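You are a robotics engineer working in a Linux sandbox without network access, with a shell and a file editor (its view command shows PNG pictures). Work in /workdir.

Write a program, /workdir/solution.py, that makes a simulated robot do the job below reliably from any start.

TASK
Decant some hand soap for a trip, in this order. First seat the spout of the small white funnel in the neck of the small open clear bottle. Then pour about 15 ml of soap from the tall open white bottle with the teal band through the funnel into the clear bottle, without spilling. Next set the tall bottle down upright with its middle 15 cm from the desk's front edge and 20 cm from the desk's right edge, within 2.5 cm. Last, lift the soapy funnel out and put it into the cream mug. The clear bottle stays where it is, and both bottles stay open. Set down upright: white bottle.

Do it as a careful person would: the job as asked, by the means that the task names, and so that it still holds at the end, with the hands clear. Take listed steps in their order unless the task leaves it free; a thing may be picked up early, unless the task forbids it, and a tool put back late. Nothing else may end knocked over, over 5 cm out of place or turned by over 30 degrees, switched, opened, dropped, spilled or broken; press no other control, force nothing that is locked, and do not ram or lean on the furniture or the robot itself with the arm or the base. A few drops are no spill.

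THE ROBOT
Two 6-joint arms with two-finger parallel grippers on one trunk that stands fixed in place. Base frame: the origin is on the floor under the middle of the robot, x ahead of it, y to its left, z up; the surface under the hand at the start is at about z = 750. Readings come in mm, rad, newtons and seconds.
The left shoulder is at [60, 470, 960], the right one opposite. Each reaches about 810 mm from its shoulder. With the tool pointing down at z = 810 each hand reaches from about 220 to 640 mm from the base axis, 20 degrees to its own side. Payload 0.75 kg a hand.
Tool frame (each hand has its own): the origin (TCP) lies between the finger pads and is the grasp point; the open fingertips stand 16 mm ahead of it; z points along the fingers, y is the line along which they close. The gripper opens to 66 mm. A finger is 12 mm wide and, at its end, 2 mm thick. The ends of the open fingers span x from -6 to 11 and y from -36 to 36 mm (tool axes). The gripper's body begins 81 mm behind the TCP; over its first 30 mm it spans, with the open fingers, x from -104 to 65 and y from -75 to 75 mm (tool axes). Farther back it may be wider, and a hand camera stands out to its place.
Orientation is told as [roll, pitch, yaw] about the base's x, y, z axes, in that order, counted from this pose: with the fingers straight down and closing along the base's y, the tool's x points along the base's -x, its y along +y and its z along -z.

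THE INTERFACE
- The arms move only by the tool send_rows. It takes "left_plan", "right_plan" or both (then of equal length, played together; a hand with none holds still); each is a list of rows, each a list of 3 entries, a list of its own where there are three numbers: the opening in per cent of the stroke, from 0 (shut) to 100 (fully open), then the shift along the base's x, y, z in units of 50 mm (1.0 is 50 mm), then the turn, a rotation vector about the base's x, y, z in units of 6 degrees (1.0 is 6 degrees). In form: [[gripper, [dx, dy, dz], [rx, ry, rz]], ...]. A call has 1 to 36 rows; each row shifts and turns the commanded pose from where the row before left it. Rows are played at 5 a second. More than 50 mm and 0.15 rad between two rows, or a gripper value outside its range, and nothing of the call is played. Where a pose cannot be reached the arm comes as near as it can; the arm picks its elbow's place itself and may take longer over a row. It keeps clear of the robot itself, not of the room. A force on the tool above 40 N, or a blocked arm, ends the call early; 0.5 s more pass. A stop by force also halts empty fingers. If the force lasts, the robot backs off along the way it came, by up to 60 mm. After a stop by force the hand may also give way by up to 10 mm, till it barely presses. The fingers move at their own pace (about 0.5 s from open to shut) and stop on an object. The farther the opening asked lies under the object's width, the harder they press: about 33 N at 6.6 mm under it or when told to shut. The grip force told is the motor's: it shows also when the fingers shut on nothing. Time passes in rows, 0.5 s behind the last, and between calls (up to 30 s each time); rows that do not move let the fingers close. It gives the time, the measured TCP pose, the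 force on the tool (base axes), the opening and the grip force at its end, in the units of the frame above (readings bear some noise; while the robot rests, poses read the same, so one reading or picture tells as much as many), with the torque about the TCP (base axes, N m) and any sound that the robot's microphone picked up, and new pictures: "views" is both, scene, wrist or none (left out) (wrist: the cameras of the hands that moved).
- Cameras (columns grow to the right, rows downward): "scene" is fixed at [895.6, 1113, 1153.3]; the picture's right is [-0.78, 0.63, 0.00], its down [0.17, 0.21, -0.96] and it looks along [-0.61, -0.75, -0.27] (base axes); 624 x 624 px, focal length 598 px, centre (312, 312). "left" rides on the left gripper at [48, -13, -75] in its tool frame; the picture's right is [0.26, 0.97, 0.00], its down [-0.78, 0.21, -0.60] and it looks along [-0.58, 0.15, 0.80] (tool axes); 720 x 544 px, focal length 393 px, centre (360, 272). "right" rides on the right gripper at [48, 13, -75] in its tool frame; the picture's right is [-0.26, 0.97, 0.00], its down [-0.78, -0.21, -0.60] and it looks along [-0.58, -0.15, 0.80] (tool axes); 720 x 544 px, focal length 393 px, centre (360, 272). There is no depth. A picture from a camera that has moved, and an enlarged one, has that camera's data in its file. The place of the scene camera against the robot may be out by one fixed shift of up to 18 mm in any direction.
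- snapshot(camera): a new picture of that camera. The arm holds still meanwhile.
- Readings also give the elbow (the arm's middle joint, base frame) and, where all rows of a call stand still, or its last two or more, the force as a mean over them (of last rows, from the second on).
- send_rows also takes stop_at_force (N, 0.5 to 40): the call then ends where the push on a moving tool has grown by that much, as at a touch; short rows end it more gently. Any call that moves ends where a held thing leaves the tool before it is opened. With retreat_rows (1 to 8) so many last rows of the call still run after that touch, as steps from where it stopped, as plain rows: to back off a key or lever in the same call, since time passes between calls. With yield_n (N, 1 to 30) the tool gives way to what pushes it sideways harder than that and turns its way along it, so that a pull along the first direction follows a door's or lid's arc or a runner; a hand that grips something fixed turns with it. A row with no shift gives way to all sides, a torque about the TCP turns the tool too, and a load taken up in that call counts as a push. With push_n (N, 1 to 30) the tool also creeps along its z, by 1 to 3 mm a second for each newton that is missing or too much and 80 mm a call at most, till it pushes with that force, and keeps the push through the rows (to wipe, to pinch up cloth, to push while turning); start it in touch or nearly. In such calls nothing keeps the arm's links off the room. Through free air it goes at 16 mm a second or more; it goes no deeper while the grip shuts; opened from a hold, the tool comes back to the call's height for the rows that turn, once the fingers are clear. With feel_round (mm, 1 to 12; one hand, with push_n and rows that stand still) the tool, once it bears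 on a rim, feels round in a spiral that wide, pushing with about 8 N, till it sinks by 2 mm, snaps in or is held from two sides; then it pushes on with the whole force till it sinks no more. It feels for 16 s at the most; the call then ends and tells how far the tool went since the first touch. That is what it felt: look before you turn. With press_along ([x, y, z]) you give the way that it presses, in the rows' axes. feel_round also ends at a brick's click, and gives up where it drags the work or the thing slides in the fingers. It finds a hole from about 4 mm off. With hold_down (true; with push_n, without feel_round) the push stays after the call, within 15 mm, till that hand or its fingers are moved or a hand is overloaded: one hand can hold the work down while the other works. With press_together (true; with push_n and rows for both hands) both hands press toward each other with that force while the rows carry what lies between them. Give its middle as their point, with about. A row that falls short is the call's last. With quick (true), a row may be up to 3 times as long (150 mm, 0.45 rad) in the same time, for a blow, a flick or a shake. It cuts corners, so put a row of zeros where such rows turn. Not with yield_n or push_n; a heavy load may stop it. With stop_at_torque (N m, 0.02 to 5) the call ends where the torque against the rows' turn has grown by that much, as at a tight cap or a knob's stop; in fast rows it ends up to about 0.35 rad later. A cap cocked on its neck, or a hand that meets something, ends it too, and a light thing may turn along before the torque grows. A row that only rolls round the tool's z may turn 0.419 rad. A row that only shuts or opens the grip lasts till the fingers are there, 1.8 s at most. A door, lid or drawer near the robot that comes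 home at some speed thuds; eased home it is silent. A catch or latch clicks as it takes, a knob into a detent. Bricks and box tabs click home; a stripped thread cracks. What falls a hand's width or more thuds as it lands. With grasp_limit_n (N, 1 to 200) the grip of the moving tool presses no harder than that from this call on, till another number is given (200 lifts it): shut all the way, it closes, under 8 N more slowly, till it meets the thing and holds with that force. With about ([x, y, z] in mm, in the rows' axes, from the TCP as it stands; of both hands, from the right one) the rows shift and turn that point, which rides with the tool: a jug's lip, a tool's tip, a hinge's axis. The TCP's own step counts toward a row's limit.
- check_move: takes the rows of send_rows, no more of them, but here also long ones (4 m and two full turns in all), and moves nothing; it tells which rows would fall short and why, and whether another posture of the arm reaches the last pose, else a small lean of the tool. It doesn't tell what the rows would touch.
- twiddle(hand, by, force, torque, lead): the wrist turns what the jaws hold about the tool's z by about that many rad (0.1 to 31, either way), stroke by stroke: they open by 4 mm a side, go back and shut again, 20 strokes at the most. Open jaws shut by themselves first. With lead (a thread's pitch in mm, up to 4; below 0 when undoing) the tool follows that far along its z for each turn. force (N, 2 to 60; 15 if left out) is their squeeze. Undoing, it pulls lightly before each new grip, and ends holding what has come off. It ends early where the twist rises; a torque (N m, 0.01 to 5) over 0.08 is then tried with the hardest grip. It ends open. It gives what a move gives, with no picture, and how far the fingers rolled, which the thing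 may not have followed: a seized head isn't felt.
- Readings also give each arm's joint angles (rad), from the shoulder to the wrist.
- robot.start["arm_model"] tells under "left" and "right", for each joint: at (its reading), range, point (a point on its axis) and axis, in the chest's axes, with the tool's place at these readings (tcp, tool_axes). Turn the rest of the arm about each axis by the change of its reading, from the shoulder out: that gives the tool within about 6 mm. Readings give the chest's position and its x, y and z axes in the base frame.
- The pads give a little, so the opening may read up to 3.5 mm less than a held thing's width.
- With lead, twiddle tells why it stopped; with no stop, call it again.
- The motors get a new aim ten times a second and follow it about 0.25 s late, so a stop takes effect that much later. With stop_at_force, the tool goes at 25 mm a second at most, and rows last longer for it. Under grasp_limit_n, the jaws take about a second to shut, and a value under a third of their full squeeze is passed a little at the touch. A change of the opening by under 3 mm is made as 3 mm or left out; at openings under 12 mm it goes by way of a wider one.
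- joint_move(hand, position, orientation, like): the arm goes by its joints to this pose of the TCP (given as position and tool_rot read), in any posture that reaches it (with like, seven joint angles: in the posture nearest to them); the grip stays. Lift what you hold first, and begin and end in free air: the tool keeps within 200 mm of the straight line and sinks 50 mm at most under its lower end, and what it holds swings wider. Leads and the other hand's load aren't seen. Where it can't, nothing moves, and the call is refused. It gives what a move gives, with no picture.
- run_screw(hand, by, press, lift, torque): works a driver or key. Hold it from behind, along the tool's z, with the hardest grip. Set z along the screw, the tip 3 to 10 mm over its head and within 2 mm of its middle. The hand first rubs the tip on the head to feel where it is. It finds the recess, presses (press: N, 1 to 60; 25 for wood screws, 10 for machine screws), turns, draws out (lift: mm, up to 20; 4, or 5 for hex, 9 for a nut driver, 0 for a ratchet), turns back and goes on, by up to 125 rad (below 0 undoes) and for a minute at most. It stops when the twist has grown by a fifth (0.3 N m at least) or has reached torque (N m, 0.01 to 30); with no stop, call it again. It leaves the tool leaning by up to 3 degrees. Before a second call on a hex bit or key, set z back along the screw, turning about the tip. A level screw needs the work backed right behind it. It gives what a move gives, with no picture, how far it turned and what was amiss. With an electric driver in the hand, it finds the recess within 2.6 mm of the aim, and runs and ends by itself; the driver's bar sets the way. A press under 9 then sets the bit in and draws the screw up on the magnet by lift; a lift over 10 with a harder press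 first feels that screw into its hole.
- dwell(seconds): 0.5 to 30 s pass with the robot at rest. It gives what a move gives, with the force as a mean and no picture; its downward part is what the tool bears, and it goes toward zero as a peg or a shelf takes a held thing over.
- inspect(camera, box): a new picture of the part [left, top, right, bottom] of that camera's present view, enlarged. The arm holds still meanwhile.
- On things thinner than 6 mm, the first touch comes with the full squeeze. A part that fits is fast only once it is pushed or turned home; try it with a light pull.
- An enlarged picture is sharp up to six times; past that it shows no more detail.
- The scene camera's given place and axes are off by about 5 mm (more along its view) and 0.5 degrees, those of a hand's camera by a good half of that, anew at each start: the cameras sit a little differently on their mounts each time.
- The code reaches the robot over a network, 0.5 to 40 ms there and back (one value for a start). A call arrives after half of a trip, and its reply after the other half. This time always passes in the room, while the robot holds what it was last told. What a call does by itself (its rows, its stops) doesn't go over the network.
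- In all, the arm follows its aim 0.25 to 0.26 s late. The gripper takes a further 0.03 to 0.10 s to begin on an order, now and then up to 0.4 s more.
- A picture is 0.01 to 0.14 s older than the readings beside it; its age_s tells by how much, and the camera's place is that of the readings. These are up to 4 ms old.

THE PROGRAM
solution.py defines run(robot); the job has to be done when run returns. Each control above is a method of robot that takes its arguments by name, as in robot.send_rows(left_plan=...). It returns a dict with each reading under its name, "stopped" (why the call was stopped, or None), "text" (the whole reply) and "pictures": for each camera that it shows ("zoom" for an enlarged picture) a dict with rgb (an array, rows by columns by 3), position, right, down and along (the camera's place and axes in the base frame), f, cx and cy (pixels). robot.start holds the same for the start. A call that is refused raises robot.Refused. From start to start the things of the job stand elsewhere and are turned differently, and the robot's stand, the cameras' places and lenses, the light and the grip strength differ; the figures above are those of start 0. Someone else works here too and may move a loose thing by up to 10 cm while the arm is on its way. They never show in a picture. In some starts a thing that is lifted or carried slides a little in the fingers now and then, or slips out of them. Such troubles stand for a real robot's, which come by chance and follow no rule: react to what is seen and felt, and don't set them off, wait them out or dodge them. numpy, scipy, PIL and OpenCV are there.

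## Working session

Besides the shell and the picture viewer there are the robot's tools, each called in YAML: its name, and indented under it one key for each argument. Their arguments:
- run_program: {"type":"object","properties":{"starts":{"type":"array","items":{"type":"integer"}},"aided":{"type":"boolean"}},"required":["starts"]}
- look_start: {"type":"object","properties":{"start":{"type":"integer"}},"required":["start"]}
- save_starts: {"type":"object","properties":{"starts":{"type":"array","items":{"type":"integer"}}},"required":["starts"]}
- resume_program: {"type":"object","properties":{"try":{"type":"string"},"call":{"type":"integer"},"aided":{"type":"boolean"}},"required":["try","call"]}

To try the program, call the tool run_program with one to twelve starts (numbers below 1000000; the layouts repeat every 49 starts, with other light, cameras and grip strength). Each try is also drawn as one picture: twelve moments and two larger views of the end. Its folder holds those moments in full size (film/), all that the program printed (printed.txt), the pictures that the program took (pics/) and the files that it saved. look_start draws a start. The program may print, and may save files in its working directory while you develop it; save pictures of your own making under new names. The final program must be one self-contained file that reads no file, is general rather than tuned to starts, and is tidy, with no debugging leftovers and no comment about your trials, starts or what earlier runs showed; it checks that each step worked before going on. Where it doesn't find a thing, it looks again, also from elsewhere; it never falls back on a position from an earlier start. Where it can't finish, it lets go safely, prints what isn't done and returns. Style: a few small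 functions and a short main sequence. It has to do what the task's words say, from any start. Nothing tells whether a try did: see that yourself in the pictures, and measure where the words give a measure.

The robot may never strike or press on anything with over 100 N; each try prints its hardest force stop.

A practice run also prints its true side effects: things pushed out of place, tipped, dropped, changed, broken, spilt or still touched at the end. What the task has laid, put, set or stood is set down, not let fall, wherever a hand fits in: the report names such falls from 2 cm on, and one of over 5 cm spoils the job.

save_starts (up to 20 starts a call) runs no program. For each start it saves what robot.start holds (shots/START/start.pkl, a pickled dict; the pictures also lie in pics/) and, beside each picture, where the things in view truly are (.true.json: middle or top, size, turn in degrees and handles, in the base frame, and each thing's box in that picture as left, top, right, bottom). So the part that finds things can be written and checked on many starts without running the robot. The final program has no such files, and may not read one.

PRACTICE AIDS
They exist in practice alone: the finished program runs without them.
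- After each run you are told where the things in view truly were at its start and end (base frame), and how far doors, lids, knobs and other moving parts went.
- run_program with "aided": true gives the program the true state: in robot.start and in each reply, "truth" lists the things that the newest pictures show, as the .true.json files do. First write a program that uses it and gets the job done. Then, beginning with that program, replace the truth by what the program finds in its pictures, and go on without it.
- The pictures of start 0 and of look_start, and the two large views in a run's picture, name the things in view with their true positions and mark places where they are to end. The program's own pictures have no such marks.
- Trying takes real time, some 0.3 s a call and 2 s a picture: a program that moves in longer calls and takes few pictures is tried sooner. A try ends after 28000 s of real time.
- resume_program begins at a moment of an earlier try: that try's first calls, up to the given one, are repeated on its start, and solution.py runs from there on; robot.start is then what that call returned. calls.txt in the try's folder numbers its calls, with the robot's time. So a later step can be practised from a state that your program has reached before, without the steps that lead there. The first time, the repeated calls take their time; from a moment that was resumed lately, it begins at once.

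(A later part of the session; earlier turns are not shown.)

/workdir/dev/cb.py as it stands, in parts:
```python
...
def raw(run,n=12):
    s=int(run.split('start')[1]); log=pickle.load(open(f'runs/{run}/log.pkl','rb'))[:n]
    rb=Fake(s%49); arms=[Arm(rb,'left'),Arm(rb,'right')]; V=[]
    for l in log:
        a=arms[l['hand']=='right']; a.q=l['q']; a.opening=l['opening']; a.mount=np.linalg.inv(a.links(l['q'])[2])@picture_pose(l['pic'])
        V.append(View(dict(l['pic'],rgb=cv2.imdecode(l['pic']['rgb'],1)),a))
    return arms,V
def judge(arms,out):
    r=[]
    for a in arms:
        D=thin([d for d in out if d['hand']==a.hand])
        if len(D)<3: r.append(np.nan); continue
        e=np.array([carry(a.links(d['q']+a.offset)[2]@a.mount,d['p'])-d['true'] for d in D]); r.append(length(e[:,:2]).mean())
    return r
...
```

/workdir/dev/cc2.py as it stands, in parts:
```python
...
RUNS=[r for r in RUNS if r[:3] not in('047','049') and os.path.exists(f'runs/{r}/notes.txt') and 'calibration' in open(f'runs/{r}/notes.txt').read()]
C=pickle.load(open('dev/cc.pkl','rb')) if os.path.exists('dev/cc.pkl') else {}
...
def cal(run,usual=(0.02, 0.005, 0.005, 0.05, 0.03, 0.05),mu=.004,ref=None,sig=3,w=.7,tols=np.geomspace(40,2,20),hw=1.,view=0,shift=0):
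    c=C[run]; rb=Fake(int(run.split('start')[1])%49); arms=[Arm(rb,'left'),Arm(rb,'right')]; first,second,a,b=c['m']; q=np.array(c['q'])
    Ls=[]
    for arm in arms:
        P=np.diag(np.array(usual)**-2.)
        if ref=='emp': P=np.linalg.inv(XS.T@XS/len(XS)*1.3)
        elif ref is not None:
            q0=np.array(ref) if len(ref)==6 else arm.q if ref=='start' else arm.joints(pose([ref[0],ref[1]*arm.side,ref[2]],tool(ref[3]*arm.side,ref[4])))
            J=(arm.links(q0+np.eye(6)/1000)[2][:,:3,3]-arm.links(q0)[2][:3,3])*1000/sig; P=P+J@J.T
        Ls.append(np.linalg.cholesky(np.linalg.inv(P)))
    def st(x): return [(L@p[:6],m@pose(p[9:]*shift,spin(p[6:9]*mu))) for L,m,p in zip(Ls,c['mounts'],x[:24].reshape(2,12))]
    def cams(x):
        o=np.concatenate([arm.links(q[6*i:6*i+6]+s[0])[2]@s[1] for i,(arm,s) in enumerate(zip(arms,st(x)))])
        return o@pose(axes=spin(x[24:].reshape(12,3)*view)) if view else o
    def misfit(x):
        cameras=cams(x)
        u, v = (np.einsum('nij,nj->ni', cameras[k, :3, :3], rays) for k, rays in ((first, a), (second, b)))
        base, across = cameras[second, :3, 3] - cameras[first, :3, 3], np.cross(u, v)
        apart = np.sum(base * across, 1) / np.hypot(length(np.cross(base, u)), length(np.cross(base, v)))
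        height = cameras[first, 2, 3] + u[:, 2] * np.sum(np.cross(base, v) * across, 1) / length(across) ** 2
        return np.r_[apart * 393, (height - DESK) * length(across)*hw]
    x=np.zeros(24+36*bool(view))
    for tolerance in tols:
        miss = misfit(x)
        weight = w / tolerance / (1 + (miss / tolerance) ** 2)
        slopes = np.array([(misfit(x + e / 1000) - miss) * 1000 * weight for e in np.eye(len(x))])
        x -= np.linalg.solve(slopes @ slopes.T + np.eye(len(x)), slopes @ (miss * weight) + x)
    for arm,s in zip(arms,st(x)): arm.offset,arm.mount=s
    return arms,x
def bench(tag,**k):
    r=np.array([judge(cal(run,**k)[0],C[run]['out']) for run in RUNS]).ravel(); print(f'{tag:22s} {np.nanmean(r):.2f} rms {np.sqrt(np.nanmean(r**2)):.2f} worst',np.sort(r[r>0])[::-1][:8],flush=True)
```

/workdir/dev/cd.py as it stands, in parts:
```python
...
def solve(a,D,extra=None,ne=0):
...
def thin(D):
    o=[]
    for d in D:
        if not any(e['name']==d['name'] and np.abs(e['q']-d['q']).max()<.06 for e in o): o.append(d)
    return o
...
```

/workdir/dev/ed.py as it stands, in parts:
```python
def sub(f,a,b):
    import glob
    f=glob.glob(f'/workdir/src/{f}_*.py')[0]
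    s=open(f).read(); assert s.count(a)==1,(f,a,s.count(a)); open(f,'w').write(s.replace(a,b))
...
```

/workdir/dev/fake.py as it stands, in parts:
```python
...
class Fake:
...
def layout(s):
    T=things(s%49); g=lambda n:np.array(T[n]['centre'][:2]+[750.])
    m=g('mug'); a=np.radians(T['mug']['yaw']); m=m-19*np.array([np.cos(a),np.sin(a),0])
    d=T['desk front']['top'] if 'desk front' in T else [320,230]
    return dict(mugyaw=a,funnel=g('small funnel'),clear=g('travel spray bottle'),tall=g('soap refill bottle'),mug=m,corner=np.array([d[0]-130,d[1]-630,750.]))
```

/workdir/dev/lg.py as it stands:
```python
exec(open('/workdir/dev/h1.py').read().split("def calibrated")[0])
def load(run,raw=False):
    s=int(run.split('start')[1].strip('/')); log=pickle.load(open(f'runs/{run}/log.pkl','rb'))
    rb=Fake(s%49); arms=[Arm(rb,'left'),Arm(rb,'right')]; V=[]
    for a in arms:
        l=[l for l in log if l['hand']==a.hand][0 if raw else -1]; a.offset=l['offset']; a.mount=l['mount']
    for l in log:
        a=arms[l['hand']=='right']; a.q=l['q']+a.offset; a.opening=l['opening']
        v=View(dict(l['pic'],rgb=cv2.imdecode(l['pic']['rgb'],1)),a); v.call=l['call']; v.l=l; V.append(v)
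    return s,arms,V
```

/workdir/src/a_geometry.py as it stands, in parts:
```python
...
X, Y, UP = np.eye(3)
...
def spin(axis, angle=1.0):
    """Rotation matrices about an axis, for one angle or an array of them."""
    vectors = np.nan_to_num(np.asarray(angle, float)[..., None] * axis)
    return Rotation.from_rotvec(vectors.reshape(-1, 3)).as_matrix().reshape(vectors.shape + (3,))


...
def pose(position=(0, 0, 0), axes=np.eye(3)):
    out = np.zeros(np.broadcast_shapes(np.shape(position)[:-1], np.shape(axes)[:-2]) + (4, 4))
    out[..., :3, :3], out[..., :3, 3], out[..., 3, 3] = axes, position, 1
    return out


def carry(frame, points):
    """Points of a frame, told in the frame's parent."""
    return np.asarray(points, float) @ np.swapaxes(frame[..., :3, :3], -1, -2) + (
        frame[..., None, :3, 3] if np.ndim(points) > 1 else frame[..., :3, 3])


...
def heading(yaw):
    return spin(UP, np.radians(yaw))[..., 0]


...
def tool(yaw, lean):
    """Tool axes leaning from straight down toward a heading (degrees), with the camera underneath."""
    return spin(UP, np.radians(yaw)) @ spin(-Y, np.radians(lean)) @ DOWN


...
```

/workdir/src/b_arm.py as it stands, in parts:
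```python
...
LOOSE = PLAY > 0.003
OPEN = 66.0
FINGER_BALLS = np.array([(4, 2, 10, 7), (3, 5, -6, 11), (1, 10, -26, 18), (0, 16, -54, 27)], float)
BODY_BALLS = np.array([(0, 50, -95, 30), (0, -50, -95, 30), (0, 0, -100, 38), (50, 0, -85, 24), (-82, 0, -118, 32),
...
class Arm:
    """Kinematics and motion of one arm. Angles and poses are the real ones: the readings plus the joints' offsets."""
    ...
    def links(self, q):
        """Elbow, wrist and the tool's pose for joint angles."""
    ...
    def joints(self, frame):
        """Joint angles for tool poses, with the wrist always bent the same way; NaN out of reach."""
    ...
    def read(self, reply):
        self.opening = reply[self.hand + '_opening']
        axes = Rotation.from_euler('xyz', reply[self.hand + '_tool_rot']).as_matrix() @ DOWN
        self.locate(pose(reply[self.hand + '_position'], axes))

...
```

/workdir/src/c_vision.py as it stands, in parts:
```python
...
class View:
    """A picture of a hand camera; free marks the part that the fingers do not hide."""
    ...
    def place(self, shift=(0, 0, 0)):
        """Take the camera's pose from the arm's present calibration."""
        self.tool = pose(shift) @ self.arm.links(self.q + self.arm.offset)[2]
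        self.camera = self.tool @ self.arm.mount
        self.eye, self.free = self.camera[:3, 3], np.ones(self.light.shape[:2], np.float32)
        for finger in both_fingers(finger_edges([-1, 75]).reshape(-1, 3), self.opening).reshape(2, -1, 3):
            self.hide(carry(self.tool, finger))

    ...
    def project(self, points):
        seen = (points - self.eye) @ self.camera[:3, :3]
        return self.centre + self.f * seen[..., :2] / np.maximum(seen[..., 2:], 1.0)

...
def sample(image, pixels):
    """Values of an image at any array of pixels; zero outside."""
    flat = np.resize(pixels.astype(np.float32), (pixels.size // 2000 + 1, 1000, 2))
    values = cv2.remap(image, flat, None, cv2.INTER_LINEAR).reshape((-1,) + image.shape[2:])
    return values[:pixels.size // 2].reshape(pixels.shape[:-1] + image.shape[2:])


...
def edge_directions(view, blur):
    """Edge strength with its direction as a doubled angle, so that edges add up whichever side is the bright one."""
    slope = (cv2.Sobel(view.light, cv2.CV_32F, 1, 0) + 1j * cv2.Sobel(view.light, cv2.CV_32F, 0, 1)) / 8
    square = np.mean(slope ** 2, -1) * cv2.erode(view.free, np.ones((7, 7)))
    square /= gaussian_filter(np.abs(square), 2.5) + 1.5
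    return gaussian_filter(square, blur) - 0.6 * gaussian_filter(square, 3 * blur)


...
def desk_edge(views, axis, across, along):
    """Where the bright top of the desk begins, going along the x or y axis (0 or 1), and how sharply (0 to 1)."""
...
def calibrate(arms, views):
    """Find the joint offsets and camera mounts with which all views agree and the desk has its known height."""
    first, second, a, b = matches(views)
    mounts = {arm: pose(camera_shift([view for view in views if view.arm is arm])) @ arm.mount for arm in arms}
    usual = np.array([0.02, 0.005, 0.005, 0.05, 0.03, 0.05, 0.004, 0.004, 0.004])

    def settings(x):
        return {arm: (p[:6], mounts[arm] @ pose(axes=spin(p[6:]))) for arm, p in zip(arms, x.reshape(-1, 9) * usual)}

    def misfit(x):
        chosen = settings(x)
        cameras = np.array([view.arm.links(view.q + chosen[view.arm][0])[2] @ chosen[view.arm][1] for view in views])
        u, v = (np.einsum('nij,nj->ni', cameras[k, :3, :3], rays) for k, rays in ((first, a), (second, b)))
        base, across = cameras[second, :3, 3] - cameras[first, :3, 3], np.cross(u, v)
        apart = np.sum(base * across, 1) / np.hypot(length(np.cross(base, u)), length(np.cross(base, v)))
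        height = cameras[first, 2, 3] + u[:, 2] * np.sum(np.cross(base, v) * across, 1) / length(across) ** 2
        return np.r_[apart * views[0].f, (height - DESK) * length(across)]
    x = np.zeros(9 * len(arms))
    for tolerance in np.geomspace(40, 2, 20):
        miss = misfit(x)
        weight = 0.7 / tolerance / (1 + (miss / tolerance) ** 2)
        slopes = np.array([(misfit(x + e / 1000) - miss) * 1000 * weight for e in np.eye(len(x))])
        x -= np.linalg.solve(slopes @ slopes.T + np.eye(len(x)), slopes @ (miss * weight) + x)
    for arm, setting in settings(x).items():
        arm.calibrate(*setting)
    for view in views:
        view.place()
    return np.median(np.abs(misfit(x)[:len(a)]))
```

```bash
cd /workdir; export PYTHONPATH=$PYTHONPATH:dev; python3 - <<'E'
import sys,re
exec(open('dev/cc2.py').read())
A={1:Arm(Fake(0),'left'),-1:Arm(Fake(0),'right')}
def errs(p):
    q=np.array([0,p[0],p[1],0,p[2],0]); return np.array([A[s].links(q+x[:6])[2][:3,3]-A[s].links(q)[2][:3,3] for s,x in R])
np.set_printoptions(precision=2)
q=A[1].joints(pose([190,300,905],tool(-57,38))); print(q)
for p in ([-.96,2.73,-.3],[-.96,2.73,.3],[-.5,2.4,.6],[-.6,2.4,.7],[-.4,2.2,.8],[-.3,2.1,.9],[-.4,2.3,.5],[-.2,2.,1.],[0,1.9,1.2]): print(p,errs(p).std(0),A[1].links(np.array([0,p[0],p[1],0,p[2],0]))[2][:3,3])
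ref=tuple(np.round(q,1)*[0,1,1,0,1,0]); print(ref,errs(np.array(ref)[[1,2,4]]).std(0))
U=(0.03,0.012,0.015,0.06,0.035,0.05)
bench('1.2 w.7',usual=U,ref=ref,sig=1.2)
bench('1.2 w.5',usual=U,ref=ref,sig=1.2,w=.5)
U=(0.03,0.008,0.012,0.06,0.035,0.05)
bench('tight 1.2 w.5',usual=U,ref=ref,sig=1.2,w=.5)
bench('tight 1.2 w.5 mu3',usual=U,ref=ref,sig=1.2,w=.5,mu=.003)
bench('tight 1.2 w.7 mu3',usual=U,ref=ref,sig=1.2,w=.7,mu=.003)
bench('tight 1.2 w.5 t60',usual=U,ref=ref,sig=1.2,w=.5,tols=np.geomspace(60,2,24))
E
```

```text
[ 0.81 -0.76  2.88  0.3   0.39 -0.42]
[-0.96, 2.73, -0.3] [1.98 7.8  2.37] [ 341.12  469.9  1141.63]
[-0.96, 2.73, 0.3] [1.64 2.22 2.03] [ 317.76  469.9  1025.93]
[-0.5, 2.4, 0.6] [2.46 1.57 1.24] [371.79 469.9  994.93]
[-0.6, 2.4, 0.7] [2.52 1.65 1.31] [ 351.38  469.9  1013.15]
[-0.4, 2.2, 0.8] [2.71 1.78 1.11] [ 393.08  469.9  1020.31]
[-0.3, 2.1, 0.9] [2.85 2.01 1.04] [ 405.69  469.9  1015.58]
[-0.4, 2.3, 0.5] [2.34 2.58 1.38] [ 416.76  469.9  1015.34]
[-0.2, 2.0, 1.0] [2.95 2.24 1.06] [ 417.76  469.9  1009.62]
[0, 1.9, 1.2] [2.99 2.88 1.58] [411.69 469.9  963.59]
(np.float64(0.0), np.float64(-0.8), np.float64(2.9), np.float64(0.0), np.float64(0.4), np.float64(-0.0)) [2.22 1.05 1.46]
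1.2 w.7                3.59 rms 4.01 worst [8.61 8.2  7.03 6.69 6.57 6.08 5.64 5.52]
1.2 w.5                3.64 rms 4.16 worst [10.07  9.38  7.78  7.21  6.5   6.46  6.12  5.87]
tight 1.2 w.5          3.64 rms 4.17 worst [10.33  9.32  7.78  7.28  6.38  6.35  6.32  5.82]
tight 1.2 w.5 mu3      3.59 rms 4.11 worst [9.97 9.47 7.66 6.98 6.23 6.14 6.1  5.98]
tight 1.2 w.7 mu3      3.54 rms 3.95 worst [8.59 8.18 6.82 6.41 6.35 5.82 5.63 5.53]
tight 1.2 w.5 t60      3.64 rms 4.16 worst [10.27  9.31  7.77  7.27  6.37  6.32  6.32  5.82]
```

```bash
cd /workdir; export PYTHONPATH=$PYTHONPATH:dev; python3 - <<'E'
import sys,re
exec(open('dev/cc2.py').read())
A={1:Arm(Fake(0),'left'),-1:Arm(Fake(0),'right')}
def errs(p):
    q=np.array([0,*p,0]); return np.array([A[s].links(q+x[:6])[2][:3,3]-A[s].links(q)[2][:3,3] for s,x in R])
np.set_printoptions(precision=2)
for p0 in ([-.76,2.88,.3,.39],[-.5,2.4,.3,.6],[0,1.9,.3,1.2]):
  for hi in (2.9,2.5,2.1):
    r=least_squares(lambda p:errs(p).ravel(),np.minimum(p0,hi-.01),bounds=([-2,0,-2,-2],[2,hi,2,2])); print(r.x,errs(r.x).std(0))
ref=(0,-.8,2.9,.3,.4,0); print(errs(ref[1:5]).std(0))
U=(0.03,0.012,0.015,0.06,0.035,0.05)
bench('1.2 w.7',usual=U,ref=ref,sig=1.2)
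bench('1.2 w.5',usual=U,ref=ref,sig=1.2,w=.5)
U=(0.03,0.008,0.012,0.06,0.035,0.05)
bench('tight 1.2 w.5',usual=U,ref=ref,sig=1.2,w=.5)
bench('tight 1.2 w.5 mu3',usual=U,ref=ref,sig=1.2,w=.5,mu=.003)
bench('tight 1.2 w.7 mu3',usual=U,ref=ref,sig=1.2,w=.7,mu=.003)
bench('tight 1.2 w.5 t60',usual=U,ref=ref,sig=1.2,w=.5,tols=np.geomspace(60,2,24))
E
```

```text
[-0.75  2.88  0.32  0.39] [1.54 0.78 1.11]
[-1.07  2.5   0.34  0.48] [1.28 0.77 1.54]
[-0.92  2.1   0.34  0.54] [1.6  0.75 1.66]
[-0.75  2.88  0.32  0.39] [1.54 0.78 1.11]
[-1.07  2.5   0.34  0.48] [1.28 0.77 1.54]
[-0.92  2.1   0.34  0.54] [1.6  0.75 1.66]
[-0.75  2.88  0.32  0.39] [1.54 0.78 1.11]
[0.32 2.5  0.27 0.42] [1.65 0.66 1.39]
[0.98 2.1  0.23 0.44] [1.61 0.63 1.94]
[1.55 0.76 1.14]
1.2 w.7                2.92 rms 3.07 worst [5.76 4.35 4.33 4.27 4.26 4.22 4.17 4.06]
1.2 w.5                2.71 rms 2.86 worst [5.49 4.77 4.17 4.14 3.97 3.96 3.83 3.7 ]
tight 1.2 w.5          2.74 rms 2.91 worst [5.76 5.21 4.2  4.06 3.97 3.88 3.83 3.8 ]
tight 1.2 w.5 mu3      2.72 rms 2.89 worst [5.9  5.06 4.1  4.08 4.01 3.82 3.81 3.79]
tight 1.2 w.7 mu3      2.91 rms 3.07 worst [6.04 4.59 4.28 4.21 4.12 4.08 4.05 3.98]
tight 1.2 w.5 t60      2.74 rms 2.90 worst [5.75 5.17 4.2  4.06 3.97 3.85 3.82 3.79]
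```

```bash
cd /workdir; export PYTHONPATH=$PYTHONPATH:dev; cat dev/ed.py; python3 - <<'E'
from ed import *
sub('c',"""    usual = np.array([0.02, 0.005, 0.005, 0.05, 0.03, 0.05, 0.004, 0.004, 0.004])
""","""    usual = np.array([0.03, 0.012, 0.015, 0.06, 0.035, 0.05, 0.004, 0.004, 0.004])
    drift = 800 * (arms[0].links(FOLDED + np.diag(usual)[:, :6] / 1000)[2] - arms[0].links(FOLDED)[2])[:, :3, 3]
    prior = np.kron(np.eye(len(arms)), np.eye(9) + drift @ drift.T)
""")
sub('c',"weight = 0.7 / tolerance","weight = 0.5 / tolerance")
sub('c',"x -= np.linalg.solve(slopes @ slopes.T + np.eye(len(x)), slopes @ (miss * weight) + x)","x -= np.linalg.solve(slopes @ slopes.T + prior, slopes @ (miss * weight) + prior @ x)")
sub('b',"OPEN = 66.0\n","FOLDED = np.array([0, -0.8, 2.9, 0.3, 0.4, 0])  # in this posture, the joints' offsets turn the hand but hardly shift it\nOPEN = 66.0\n")
E
cat > dev/cn.py <<'E'
"""Corner and frame errors with the present calibrate()."""
import sys
exec(open('/workdir/dev/cc2.py').read())
for run in RUNS:
    if run[:3]<'045': continue
    arms,V=raw(run,13); s=int(run.split('start')[1]); l=pickle.load(open(f'runs/{run}/log.pkl','rb'))[12]
    a=arms[0]; a.mount=np.linalg.inv(a.links(V[0].q)[2])@V[0].camera
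    calibrate(arms,V[:12]); V[12].place(); c=layout(s)['corner']
    front,sh=desk_edge([V[12]],0,np.arange(60,340,2.),np.arange(660,860,2.))
    right,sh2=desk_edge(V[:12],1,np.arange(-600,-200,2.),front+np.arange(60,240,2.))
    f2,sh3=desk_edge(V[6:12],0,np.arange(60,340,2.),right+np.arange(20,400,2.))
    D=[d for d in C[run]['out'] if d['name']=='tall' and d['hand']=='right']; d=D[-1]; a=arms[1]
    e=carry(a.links(d['q']+a.offset)[2]@a.mount,d['p'])-d['true']
    print(run,c[:2],'front %+.0f right %+.0f'%(front-c[0],right-c[1]),'right arm front %+.0f %.2f'%(f2-c[0],sh3),'tall',e,'=> miss',np.array([front,right])-c[:2]-e[:2],np.round(judge(arms,C[run]['out']),1),flush=True)
E
python3 dev/cn.py
```

```text
def sub(f,a,b):
    import glob
    f=glob.glob(f'/workdir/src/{f}_*.py')[0]
    s=open(f).read(); assert s.count(a)==1,(f,a,s.count(a)); open(f,'w').write(s.replace(a,b))
def redo(f,start,end,new):
    import glob
    f=glob.glob(f'/workdir/src/{f}_*.py')[0]
    s=open(f).read(); assert s.count(start)==1,(start,s.count(start)); a=s.index(start); b=s.index(end,a+1) if end else len(s)
    open(f,'w').write(s[:a]+new+s[b:])
045_start5 [ 140. -400.] front -4 right +2 right arm front +68 0.34 tall [-0.6  3.  -0.2] => miss [-3.4 -1. ] [2.6 3. ]
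045_start8 [ 190. -450.] front +2 right -6 right arm front -2 0.47 tall [-3.8  5.4  2.6] => miss [  5.8 -11.4] [1.9 4.2]
045_start15 [ 140. -450.] front -4 right +2 right arm front +72 0.32 tall [ 0.1  1.4 -0.6] => miss [-4.1  0.6] [2.8 1.8]
045_start39 [ 190. -350.] front +4 right -2 right arm front -2 0.47 tall [0.7 0.3 1.1] => miss [ 3.3 -2.3] [2.1 1.5]
046_start54 [ 140. -400.] front -4 right +4 right arm front +70 0.34 tall [-1.3  3.4 -0.9] => miss [-2.7  0.6] [2.7 3.2]
046_start61 [ 190. -450.] front +0 right -2 right arm front +2 0.40 tall [-0.5 -1.5 -0.6] => miss [ 0.5 -0.5] [1.7 2. ]
046_start64 [ 140. -450.] front -4 right +0 right arm front +72 0.30 tall [ 0.6  0.1 -0.3] => miss [-4.6 -0.1] [1.7 1.6]
046_start71 [ 190. -450.] front -4 right +0 right arm front +0 0.43 tall [-2.6  1.9 -0. ] => miss [-1.4 -1.9] [3.3 2.2]
046_start72 [ 240. -400.] front -4 right +0 right arm front -2 0.81 tall [ 1.   1.  -2.4] => miss [-5. -1.] [4.  2.2]
046_start96 [ 190. -350.] front -4 right -2 right arm front -2 0.45 tall [-3.2  6.1  2. ] => miss [-0.8 -8.1] [2.6 3.7]
048_start50 [ 140. -350.] front +8 right +0 right arm front +72 0.38 tall [ 2.5 -1.6 -1.4] => miss [5.5 1.6] [2.5 2. ]
048_start52 [ 190. -350.] front -4 right -2 right arm front +0 0.39 tall [1.7 0.  2.9] => miss [-5.7 -2. ] [1.9 1.6]
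048_start53 [ 190. -400.] front -8 right +0 right arm front +0 0.47 tall [ 2.2  0.6 -1. ] => miss [-10.2  -0.6] [2.5 2.6]
048_start57 [ 190. -450.] front +4 right -6 right arm front -4 0.45 tall [-3.1  5.1  3.3] => miss [  7.1 -11.1] [2.9 3.6]
048_start59 [ 240. -400.] front +8 right -4 right arm front -2 0.78 tall [-1.8  5.9  2.5] => miss [ 9.8 -9.9] [3.1 3.4]
048_start66 [ 190. -450.] front -4 right +0 right arm front +0 0.46 tall [ 0.1 -0.  -0.3] => miss [-4.1  0. ] [1.5 1.2]
048_start70 [ 240. -450.] front -6 right -8 right arm front +0 0.75 tall [-6.   7.6  0.5] => miss [  0.  -15.6] [3.4 4.2]
048_start73 [ 190. -450.] front -4 right +0 right arm front +0 0.46 tall [ 0.2 -0.  -1.2] => miss [-4.2  0. ] [2.7 2.4]
048_start77 [ 240. -400.] front -8 right +0 right arm front +0 0.79 tall [-2.   2.2 -2.1] => miss [-6.  -2.2] [2.3 3.2]
048_start81 [ 240. -400.] front -6 right +0 right arm front +2 0.82 tall [-0.3  2.1 -2.5] => miss [-5.7 -2.1] [1.9 4. ]
048_start86 [ 240. -350.] front -4 right +0 right arm front -2 0.85 tall [ 0.3 -0.8  1.2] => miss [-4.3  0.8] [3.6 1.3]
048_start90 [ 240. -400.] front +10 right -6 right arm front +0 0.72 tall [-5.4  3.6 -1.7] => miss [15.4 -9.6] [3.6 4.8]
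```

```bash
cd /workdir; export PYTHONPATH=$PYTHONPATH:dev; cat > dev/cn2.py <<'E'
import sys
exec(open('/workdir/dev/cc2.py').read())
for run in '045_start8 048_start57 048_start59 048_start70 048_start90 046_start96 048_start50 045_start5 046_start54 045_start15 046_start64'.split():
    arms,V=raw(run,13); s=int(run.split('start')[1]); c=layout(s)['corner']
    U=(0.03,0.012,0.015,0.06,0.035,0.05)
    for tag,k in (('fold',dict(usual=U,ref=(0,-.8,2.9,.3,.4,0),sig=1.2,w=.5)),('emp',dict(ref='emp',w=.4)),('view',dict(usual=U,ref=(0,-.8,2.9,.3,.4,0),sig=1.2,w=.5,view=.002)),('true',None)):
        if k:
            for a,b in zip(arms,cal(run,**k)[0]): a.offset,a.mount=b.offset,b.mount
        else:
            for a in arms:
                D=thin([d for d in C[run]['out'] if d['hand']==a.hand]); x,_=solve(a,D); a.offset=x[:6]; a.mount=D[0]['mount']@pose(x[9:12]*200,spin(x[6:9]))
        for v in V: v.place()
        front,sh=desk_edge([V[12]],0,np.arange(60,340,2.),np.arange(660,860,2.))
        right,sh2=desk_edge(V[:12],1,np.arange(-600,-200,2.),front+np.arange(60,240,2.))
        f2,sh3=desk_edge(V[6:12],0,front+np.arange(-16,17,1.),right+np.arange(20,400,2.))
        D=[d for d in C[run]['out'] if d['name']=='tall' and d['hand']=='right']; d=D[-1]; a=arms[1]
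        e=carry(a.links(d['q']+a.offset)[2]@a.mount,d['p'])-d['true']
        print(run,tag,c[0],'front %+.0f right %+.0f'%(front-c[0],right-c[1]),'r-front %+.0f %.2f'%(f2-c[0],sh3),'tall',e,np.degrees(a.offset),flush=True)
E
python3 dev/cn2.py
```

```text
045_start8 fold 190.0 front +2 right -6 r-front -3 0.43 tall [-3.7  5.5  2.6] [ 0.3  0.8 -1.3 -2.3  2.7  0.3]
045_start8 emp 190.0 front +2 right -6 r-front -3 0.43 tall [-4.2  5.3  2.4] [ 0.3  0.8 -1.2 -2.3  2.7  0.3]
045_start8 view 190.0 front +0 right -6 r-front -2 0.43 tall [-4.   5.1  2. ] [ 0.2  0.8 -1.3 -2.3  2.6  0.2]
045_start8 true 190.0 front -2 right +0 r-front +1 0.43 tall [-0.7  0.5 -0.7] [ 0.2  0.1 -0.5 -2.   1.9  0.1]
048_start57 fold 190.0 front +4 right -6 r-front -3 0.40 tall [-3.   5.2  3.3] [ 0.3  0.7 -1.3 -2.3  2.8  0.4]
048_start57 emp 190.0 front +4 right -6 r-front -4 0.40 tall [-3.4  5.   3. ] [ 0.4  0.7 -1.2 -2.3  2.7  0.4]
048_start57 view 190.0 front +4 right -6 r-front -3 0.40 tall [-3.2  5.4  2.9] [ 0.3  0.8 -1.3 -2.3  2.7  0.4]
048_start57 true 190.0 front +2 right +4 r-front -2 0.37 tall [-1.3  0.8 -0.2] [-0.   1.1 -1.6 -1.5  2.4 -0.3]
048_start59 fold 240.0 front +8 right -4 r-front -3 0.67 tall [-1.8  5.9  2.5] [-1.4  0.6 -1.   2.4  2.8 -1.2]
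048_start59 emp 240.0 front +8 right -4 r-front -4 0.66 tall [-2.4  5.3  2.5] [-1.4  0.3 -0.8  2.4  2.7 -1.1]
048_start59 view 240.0 front +6 right -2 r-front -3 0.68 tall [-1.9  5.5  2.1] [-1.4  0.5 -1.   2.4  2.7 -1.2]
048_start59 true 240.0 front +6 right +0 r-front -3 0.74 tall [-0.7  0.8 -0. ] [-1.5  0.2 -0.4  2.8  2.3 -1.5]
048_start70 fold 240.0 front -6 right -8 r-front +0 0.59 tall [-6.   7.7  0.4] [-0.5  0.7 -1.2 -0.1  2.7 -3.6]
048_start70 emp 240.0 front -4 right -6 r-front -3 0.66 tall [-5.1  5.9  2.3] [-0.6  0.6 -1.2  0.2  3.1 -3.6]
048_start70 view 240.0 front -4 right -6 r-front +1 0.58 tall [-6.2  7.7 -0.3] [-0.5  0.7 -1.2 -0.   2.6 -3.5]
048_start70 true 240.0 front -10 right +2 r-front +1 0.40 tall [-2.5  1.4 -0.8] [-0.8  0.5 -1.2  1.1  2.6 -3.3]
048_start90 fold 240.0 front +10 right -6 r-front -1 0.56 tall [-5.3  3.6 -1.8] [-2.1  0.6 -1.2  3.8  3.5 -0.1]
048_start90 emp 240.0 front +10 right -4 r-front -2 0.57 tall [-6.4  3.2 -1.2] [-2.   0.3 -0.9  3.7  3.5 -0.1]
048_start90 view 240.0 front +10 right -4 r-front -1 0.56 tall [-5.7  3.4 -2.5] [-2.1  0.6 -1.2  3.8  3.4 -0.2]
048_start90 true 240.0 front +4 right +4 r-front -5 0.53 tall [-1.   1.2  0.1] [-2.2  0.3 -1.3  4.6  3.8 -0. ]
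046_start96 fold 190.0 front -4 right -2 r-front -1 0.38 tall [-3.2  6.1  1.9] [-1.1  0.1 -0.6  2.2  1.8  0.6]
046_start96 emp 190.0 front -4 right -2 r-front -2 0.36 tall [-2.3  4.4  2.1] [-1.2  0.1 -0.5  2.4  1.9  0.6]
046_start96 view 190.0 front -4 right -2 r-front -1 0.38 tall [-2.9  5.4  1.3] [-1.1  0.2 -0.6  2.3  1.7  0.5]
046_start96 true 190.0 front -6 right +0 r-front -3 0.34 tall [-0.2  1.5  0.2] [-1.2  0.2 -0.3  2.5  1.7  0. ]
048_start50 fold 140.0 front +8 right +0 r-front +17 0.02 tall [ 2.5 -1.5 -1.4] [-0.1  0.2  0.   0.4 -0.1 -1.8]
048_start50 emp 140.0 front +8 right -2 r-front +18 0.02 tall [ 2.5 -1.2 -1.1] [-0.1  0.1  0.   0.3 -0.2 -1.8]
048_start50 view 140.0 front +8 right +0 r-front +17 0.01 tall [ 2.3 -1.3 -1.3] [-0.1  0.1  0.   0.4 -0.1 -1.8]
048_start50 true 140.0 front +4 right -2 r-front +20 0.02 tall [ 0.9 -0.2  0.1] [ 0.  -0.   0.1  0.2 -0.3 -1.6]
045_start5 fold 140.0 front -4 right +2 r-front -10 0.01 tall [-0.6  2.9 -0.2] [-2.5 -0.2  0.   6.8  0.9 -4.5]
045_start5 emp 140.0 front -4 right +2 r-front -10 0.01 tall [-0.2  2.5  0.5] [-2.6 -0.4  0.1  6.8  0.8 -4.5]
045_start5 view 140.0 front -4 right +2 r-front -10 0.01 tall [-0.8  2.9 -0.2] [-2.5 -0.2  0.1  6.8  0.9 -4.5]
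045_start5 true 140.0 front -4 right +0 r-front -20 0.00 tall [-0.2  0.4  1.5] [-2.5 -0.4  0.5  6.6  1.  -4.7]
046_start54 fold 140.0 front -4 right +4 r-front +11 0.01 tall [-1.3  3.3 -0.9] [-2.5 -0.   0.   6.8  0.8 -4.8]
046_start54 emp 140.0 front -4 right +2 r-front +12 0.01 tall [-0.9  2.4 -0.2] [-2.6 -0.3  0.1  6.8  0.8 -4.8]
046_start54 view 140.0 front -2 right +2 r-front +10 0.01 tall [-1.6  3.5 -1. ] [-2.4 -0.1  0.1  6.7  0.8 -4.7]
046_start54 true 140.0 front -6 right +0 r-front -21 0.01 tall [-0.6  0.6  0.1] [-2.6 -0.1  0.   6.6  1.2 -5.6]
045_start15 fold 140.0 front -4 right +2 r-front +9 0.01 tall [ 0.2  1.3 -0.6] [-0.1 -0.3  0.5  0.9 -1.   2.4]
045_start15 emp 140.0 front -4 right +2 r-front +9 0.01 tall [ 0.2  1.3 -0.7] [-0.1 -0.3  0.5  0.9 -1.   2.4]
045_start15 view 140.0 front -4 right +2 r-front +9 0.01 tall [ 0.2  1.1 -0.6] [-0.1 -0.3  0.5  0.9 -1.   2.4]
045_start15 true 140.0 front -8 right +0 r-front -13 0.00 tall [-0.2  1.2  0.5] [-0.2 -0.1  0.2  0.8 -0.7  2.2]
046_start64 fold 140.0 front -4 right +0 r-front +12 0.01 tall [ 0.6  0.  -0.3] [-0.1 -0.3  0.4  0.9 -0.9  2.7]
046_start64 emp 140.0 front -6 right +0 r-front -13 0.01 tall [ 0.6 -0.1 -0.4] [-0.1 -0.3  0.5  0.9 -0.9  2.7]
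046_start64 view 140.0 front -4 right +0 r-front +12 0.01 tall [ 0.6  0.1 -0.2] [-0.1 -0.3  0.4  0.9 -0.9  2.7]
046_start64 true 140.0 front -8 right -2 r-front -8 0.01 tall [ 1.2 -0.2  0.6] [ 0.1 -0.3  0.4  0.7 -0.9  2.8]
```

```bash
cd /workdir; export PYTHONPATH=$PYTHONPATH:dev; python3 - <<'E'
import glob,re
for f in sorted(glob.glob('runs/04[568]*/notes.txt')):
    L=open(f).read().split('\n'); c=[l for l in L if ' corner ' in l][0].split(); g=float(c[2])+150,float(c[3])+200
    i=[k for k,l in enumerate(L) if 'DONE set_down' in l][0]
    s=[l for l in L[:i] if 'see right tall' in l][-1]; n=[float(x) for x in re.findall(r'-?\d+\.?\d*',s)]
    print(f[5:16],round(n[1]-g[0],1),round(n[2]-g[1],1),round(n[3]-750,1))
E
python3 - <<'E'
import sys
exec(open('/workdir/dev/lg.py').read())
ims=[]
for f in sorted(glob.glob('runs/04[4-8]*/notes.txt')):
    run=f.split('/')[1]; cs=[int(l.split()[0]) for l in open(f) if 'mug floor' in l]
    if not cs: continue
    log=pickle.load(open(f'runs/{run}/log.pkl','rb'))
    for l in log:
        if l['call'] in cs: ims.append(cv2.resize(cv2.imdecode(l['pic']['rgb'],1)[...,::-1],(200,200),interpolation=cv2.INTER_AREA))
ims+=[0*ims[0]]*(-len(ims)%8)
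cv2.imwrite('dev/m.png',np.vstack([np.hstack(ims[i:i+8]) for i in range(0,len(ims),8)]))
E
```

```text
045_start15 0.9 1.2 -0.2
045_start39 1.9 0.1 0.6
045_start5/ 2.7 2.8 1.6
045_start8/ 1.9 0.6 -1.1
046_start54 0.0 3.1 -0.7
046_start61 2.8 -3.8 -1.3
046_start64 2.7 1.9 0.5
046_start71 0.3 2.1 -0.5
046_start72 4.2 -0.5 0.0
046_start96 -1.2 1.6 1.5
048_start50 2.6 -0.8 -1.1
048_start52 0.8 2.4 3.0
048_start53 1.1 1.1 2.4
048_start57 4.4 -0.1 -5.8
048_start59 1.3 -1.8 -0.5
048_start66 0.5 -0.7 -0.6
048_start70 0.2 0.2 -0.3
048_start73 -0.6 -1.2 -0.7
048_start77 1.6 -1.9 -1.6
048_start81 1.3 -0.6 -1.2
048_start86 -0.3 0.0 0.7
048_start90 0.7 -2.2 -4.2
```

View /workdir/dev/m.png

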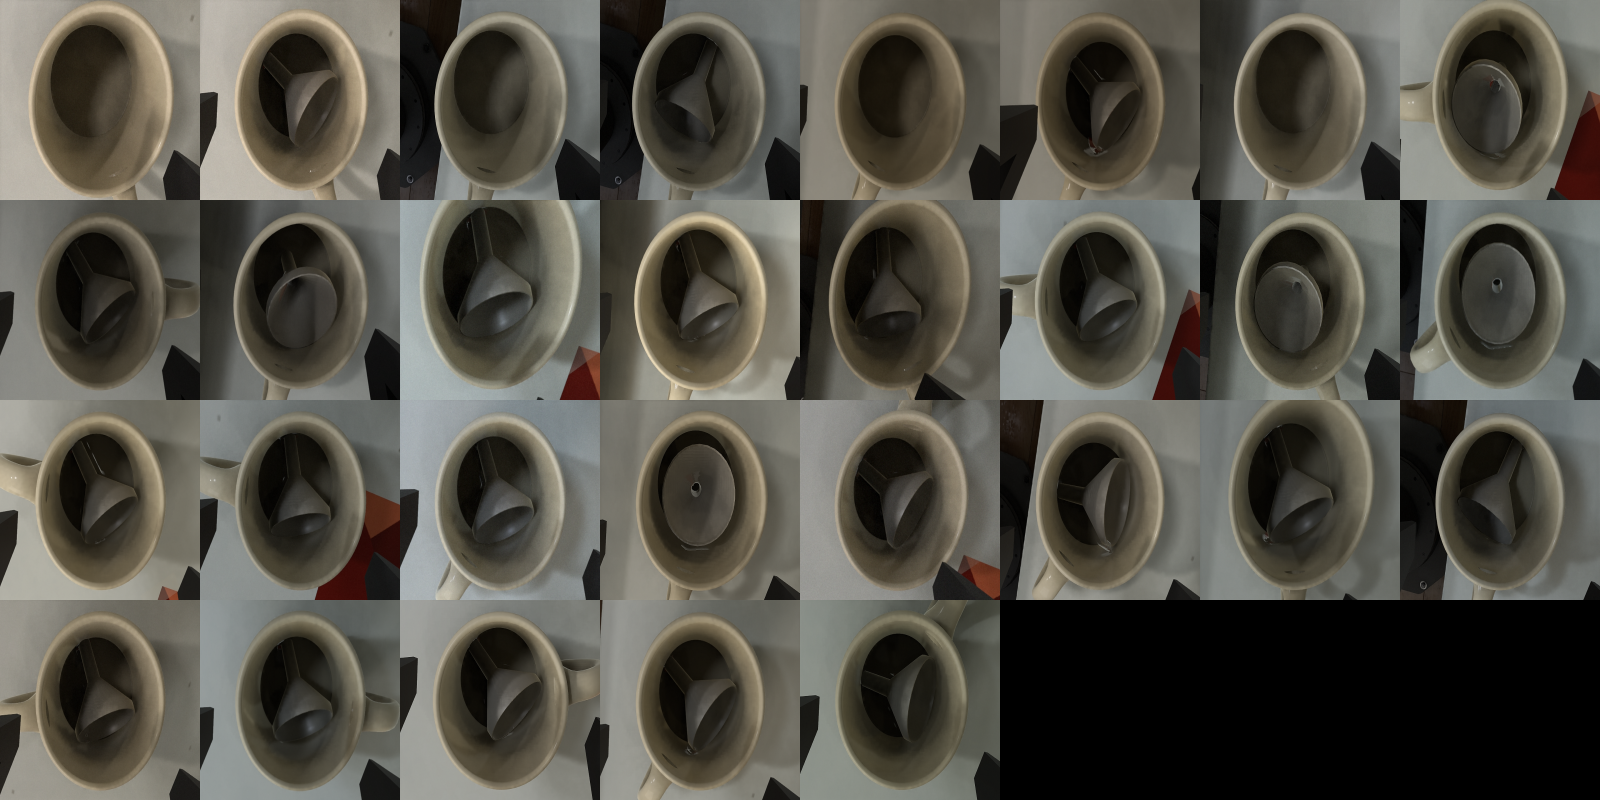

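```bash
cd /workdir; export PYTHONPATH=$PYTHONPATH:dev; python3 - <<'E'
import sys,re
exec(open('/workdir/dev/lg.py').read())
np.set_printoptions(precision=2)
for f in sorted(glob.glob('runs/04[4-8]*/notes.txt')):
    run=f.split('/')[1]; L=open(f).read().split('\n'); ks=[k for k,l in enumerate(L) if 'mug floor' in l]
    if not ks: continue
    log=pickle.load(open(f'runs/{run}/log.pkl','rb')); a=Arm(Fake(0),'left')
    for k in ks:
        c=int(L[k].split()[0]); l=[l for l in log if l['call']==c][0]
        n=[float(x) for x in re.findall(r'-?\d+\.?\d*',[x for x in L[:k] if 'see left mug' in x][-1])]
        a.offset,a.mount,a.opening=l['offset'],l['mount'],l['opening']; a.q=l['q']+a.offset
        v=View(dict(l['pic'],rgb=cv2.imdecode(l['pic']['rgb'],1)),a); mug=pose(n[1:4])
        floor = np.multiply.outer(np.sqrt(np.linspace(0, 1, 60)), 24 * heading(np.arange(0, 360, 2))) + 8 * UP
        px=v.project(carry(mug,floor)); e=sample(np.abs(edge_directions(v,2)),px)
        g=np.log(v.light.mean(-1)+5); o=[]
        for s1,s2 in ((2,6),(3,8)):
            d=np.abs(gaussian_filter(g,s1)-gaussian_filter(g,s2)); o+=[np.percentile(sample(d,px),[95,99,100])]
        print(run,c,np.percentile(e,[95,99,100]),*o,v.light.shape,round(v.f))
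E
```

```text
044_start0 35 [0.25 0.34 0.49] [0.03 0.04 0.06] [0.03 0.04 0.06] (544, 720, 3) 986
044_start0 266 [0.65 0.9  1.01] [0.25 0.41 0.52] [0.26 0.39 0.55] (544, 720, 3) 946
044_start21 35 [0.26 0.33 0.57] [0.03 0.04 0.06] [0.04 0.05 0.07] (544, 720, 3) 930
044_start21 228 [0.63 0.89 1.02] [0.2  0.28 0.36] [0.21 0.28 0.36] (544, 720, 3) 903
044_start35 35 [0.18 0.25 0.41] [0.03 0.04 0.05] [0.03 0.05 0.06] (544, 720, 3) 903
044_start35 275 [0.65 0.89 0.98] [0.27 0.43 0.61] [0.26 0.37 0.53] (544, 720, 3) 870
044_start5 35 [0.2  0.29 0.38] [0.02 0.03 0.05] [0.03 0.04 0.05] (544, 720, 3) 938
045_start15 436 [0.63 0.84 1.01] [0.2  0.29 0.37] [0.19 0.25 0.33] (544, 720, 3) 891
045_start39 276 [0.61 0.86 1.  ] [0.23 0.33 0.47] [0.22 0.3  0.42] (544, 720, 3) 914
045_start5 391 [0.7  0.87 1.06] [0.25 0.32 0.59] [0.23 0.32 0.53] (544, 720, 3) 972
045_start8 348 [0.57 0.85 0.98] [0.2  0.29 0.46] [0.21 0.29 0.36] (544, 720, 3) 1000
046_start54 261 [0.58 0.87 0.99] [0.21 0.28 0.47] [0.2  0.26 0.36] (544, 720, 3) 951
046_start61 539 [0.56 0.85 1.02] [0.22 0.34 0.54] [0.22 0.32 0.49] (544, 720, 3) 880
046_start64 326 [0.62 0.89 1.01] [0.22 0.29 0.42] [0.22 0.27 0.35] (544, 720, 3) 934
046_start71 468 [0.63 0.84 1.  ] [0.18 0.25 0.34] [0.17 0.23 0.33] (544, 720, 3) 926
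046_start72 497 [0.56 0.96 0.99] [0.2  0.35 0.78] [0.22 0.34 0.86] (544, 720, 3) 986
046_start96 261 [0.67 0.9  1.  ] [0.23 0.36 0.61] [0.22 0.29 0.46] (544, 720, 3) 930
048_start50 289 [0.62 0.88 1.11] [0.21 0.31 0.68] [0.21 0.29 0.45] (544, 720, 3) 910
048_start52 287 [0.63 0.87 1.  ] [0.22 0.34 0.62] [0.22 0.29 0.44] (544, 720, 3) 938
048_start53 395 [0.33 0.72 1.04] [0.11 0.62 0.62] [0.14 0.7  0.7 ] (544, 720, 3) 926
048_start57 298 [0.62 0.88 1.02] [0.25 0.41 0.62] [0.25 0.36 0.56] (544, 720, 3) 903
048_start59 276 [0.68 0.91 1.05] [0.27 0.39 0.54] [0.27 0.34 0.53] (544, 720, 3) 906
048_start66 416 [0.58 0.86 0.99] [0.2  0.29 0.39] [0.21 0.27 0.3 ] (544, 720, 3) 938
048_start70 313 [0.63 0.9  1.  ] [0.18 0.26 0.37] [0.18 0.26 0.34] (544, 720, 3) 955
048_start73 326 [0.61 0.88 1.  ] [0.2  0.29 0.4 ] [0.2  0.26 0.31] (544, 720, 3) 891
048_start77 260 [0.63 0.87 0.99] [0.21 0.31 0.39] [0.21 0.3  0.4 ] (544, 720, 3) 836
048_start81 389 [0.62 0.9  1.03] [0.25 0.45 0.59] [0.26 0.4  0.55] (544, 720, 3) 955
048_start86 427 [0.64 0.9  1.04] [0.26 0.42 0.56] [0.25 0.41 0.53] (544, 720, 3) 910
048_start90 414 [0.64 0.91 1.06] [0.27 0.37 0.58] [0.26 0.33 0.44] (544, 720, 3) 910
```

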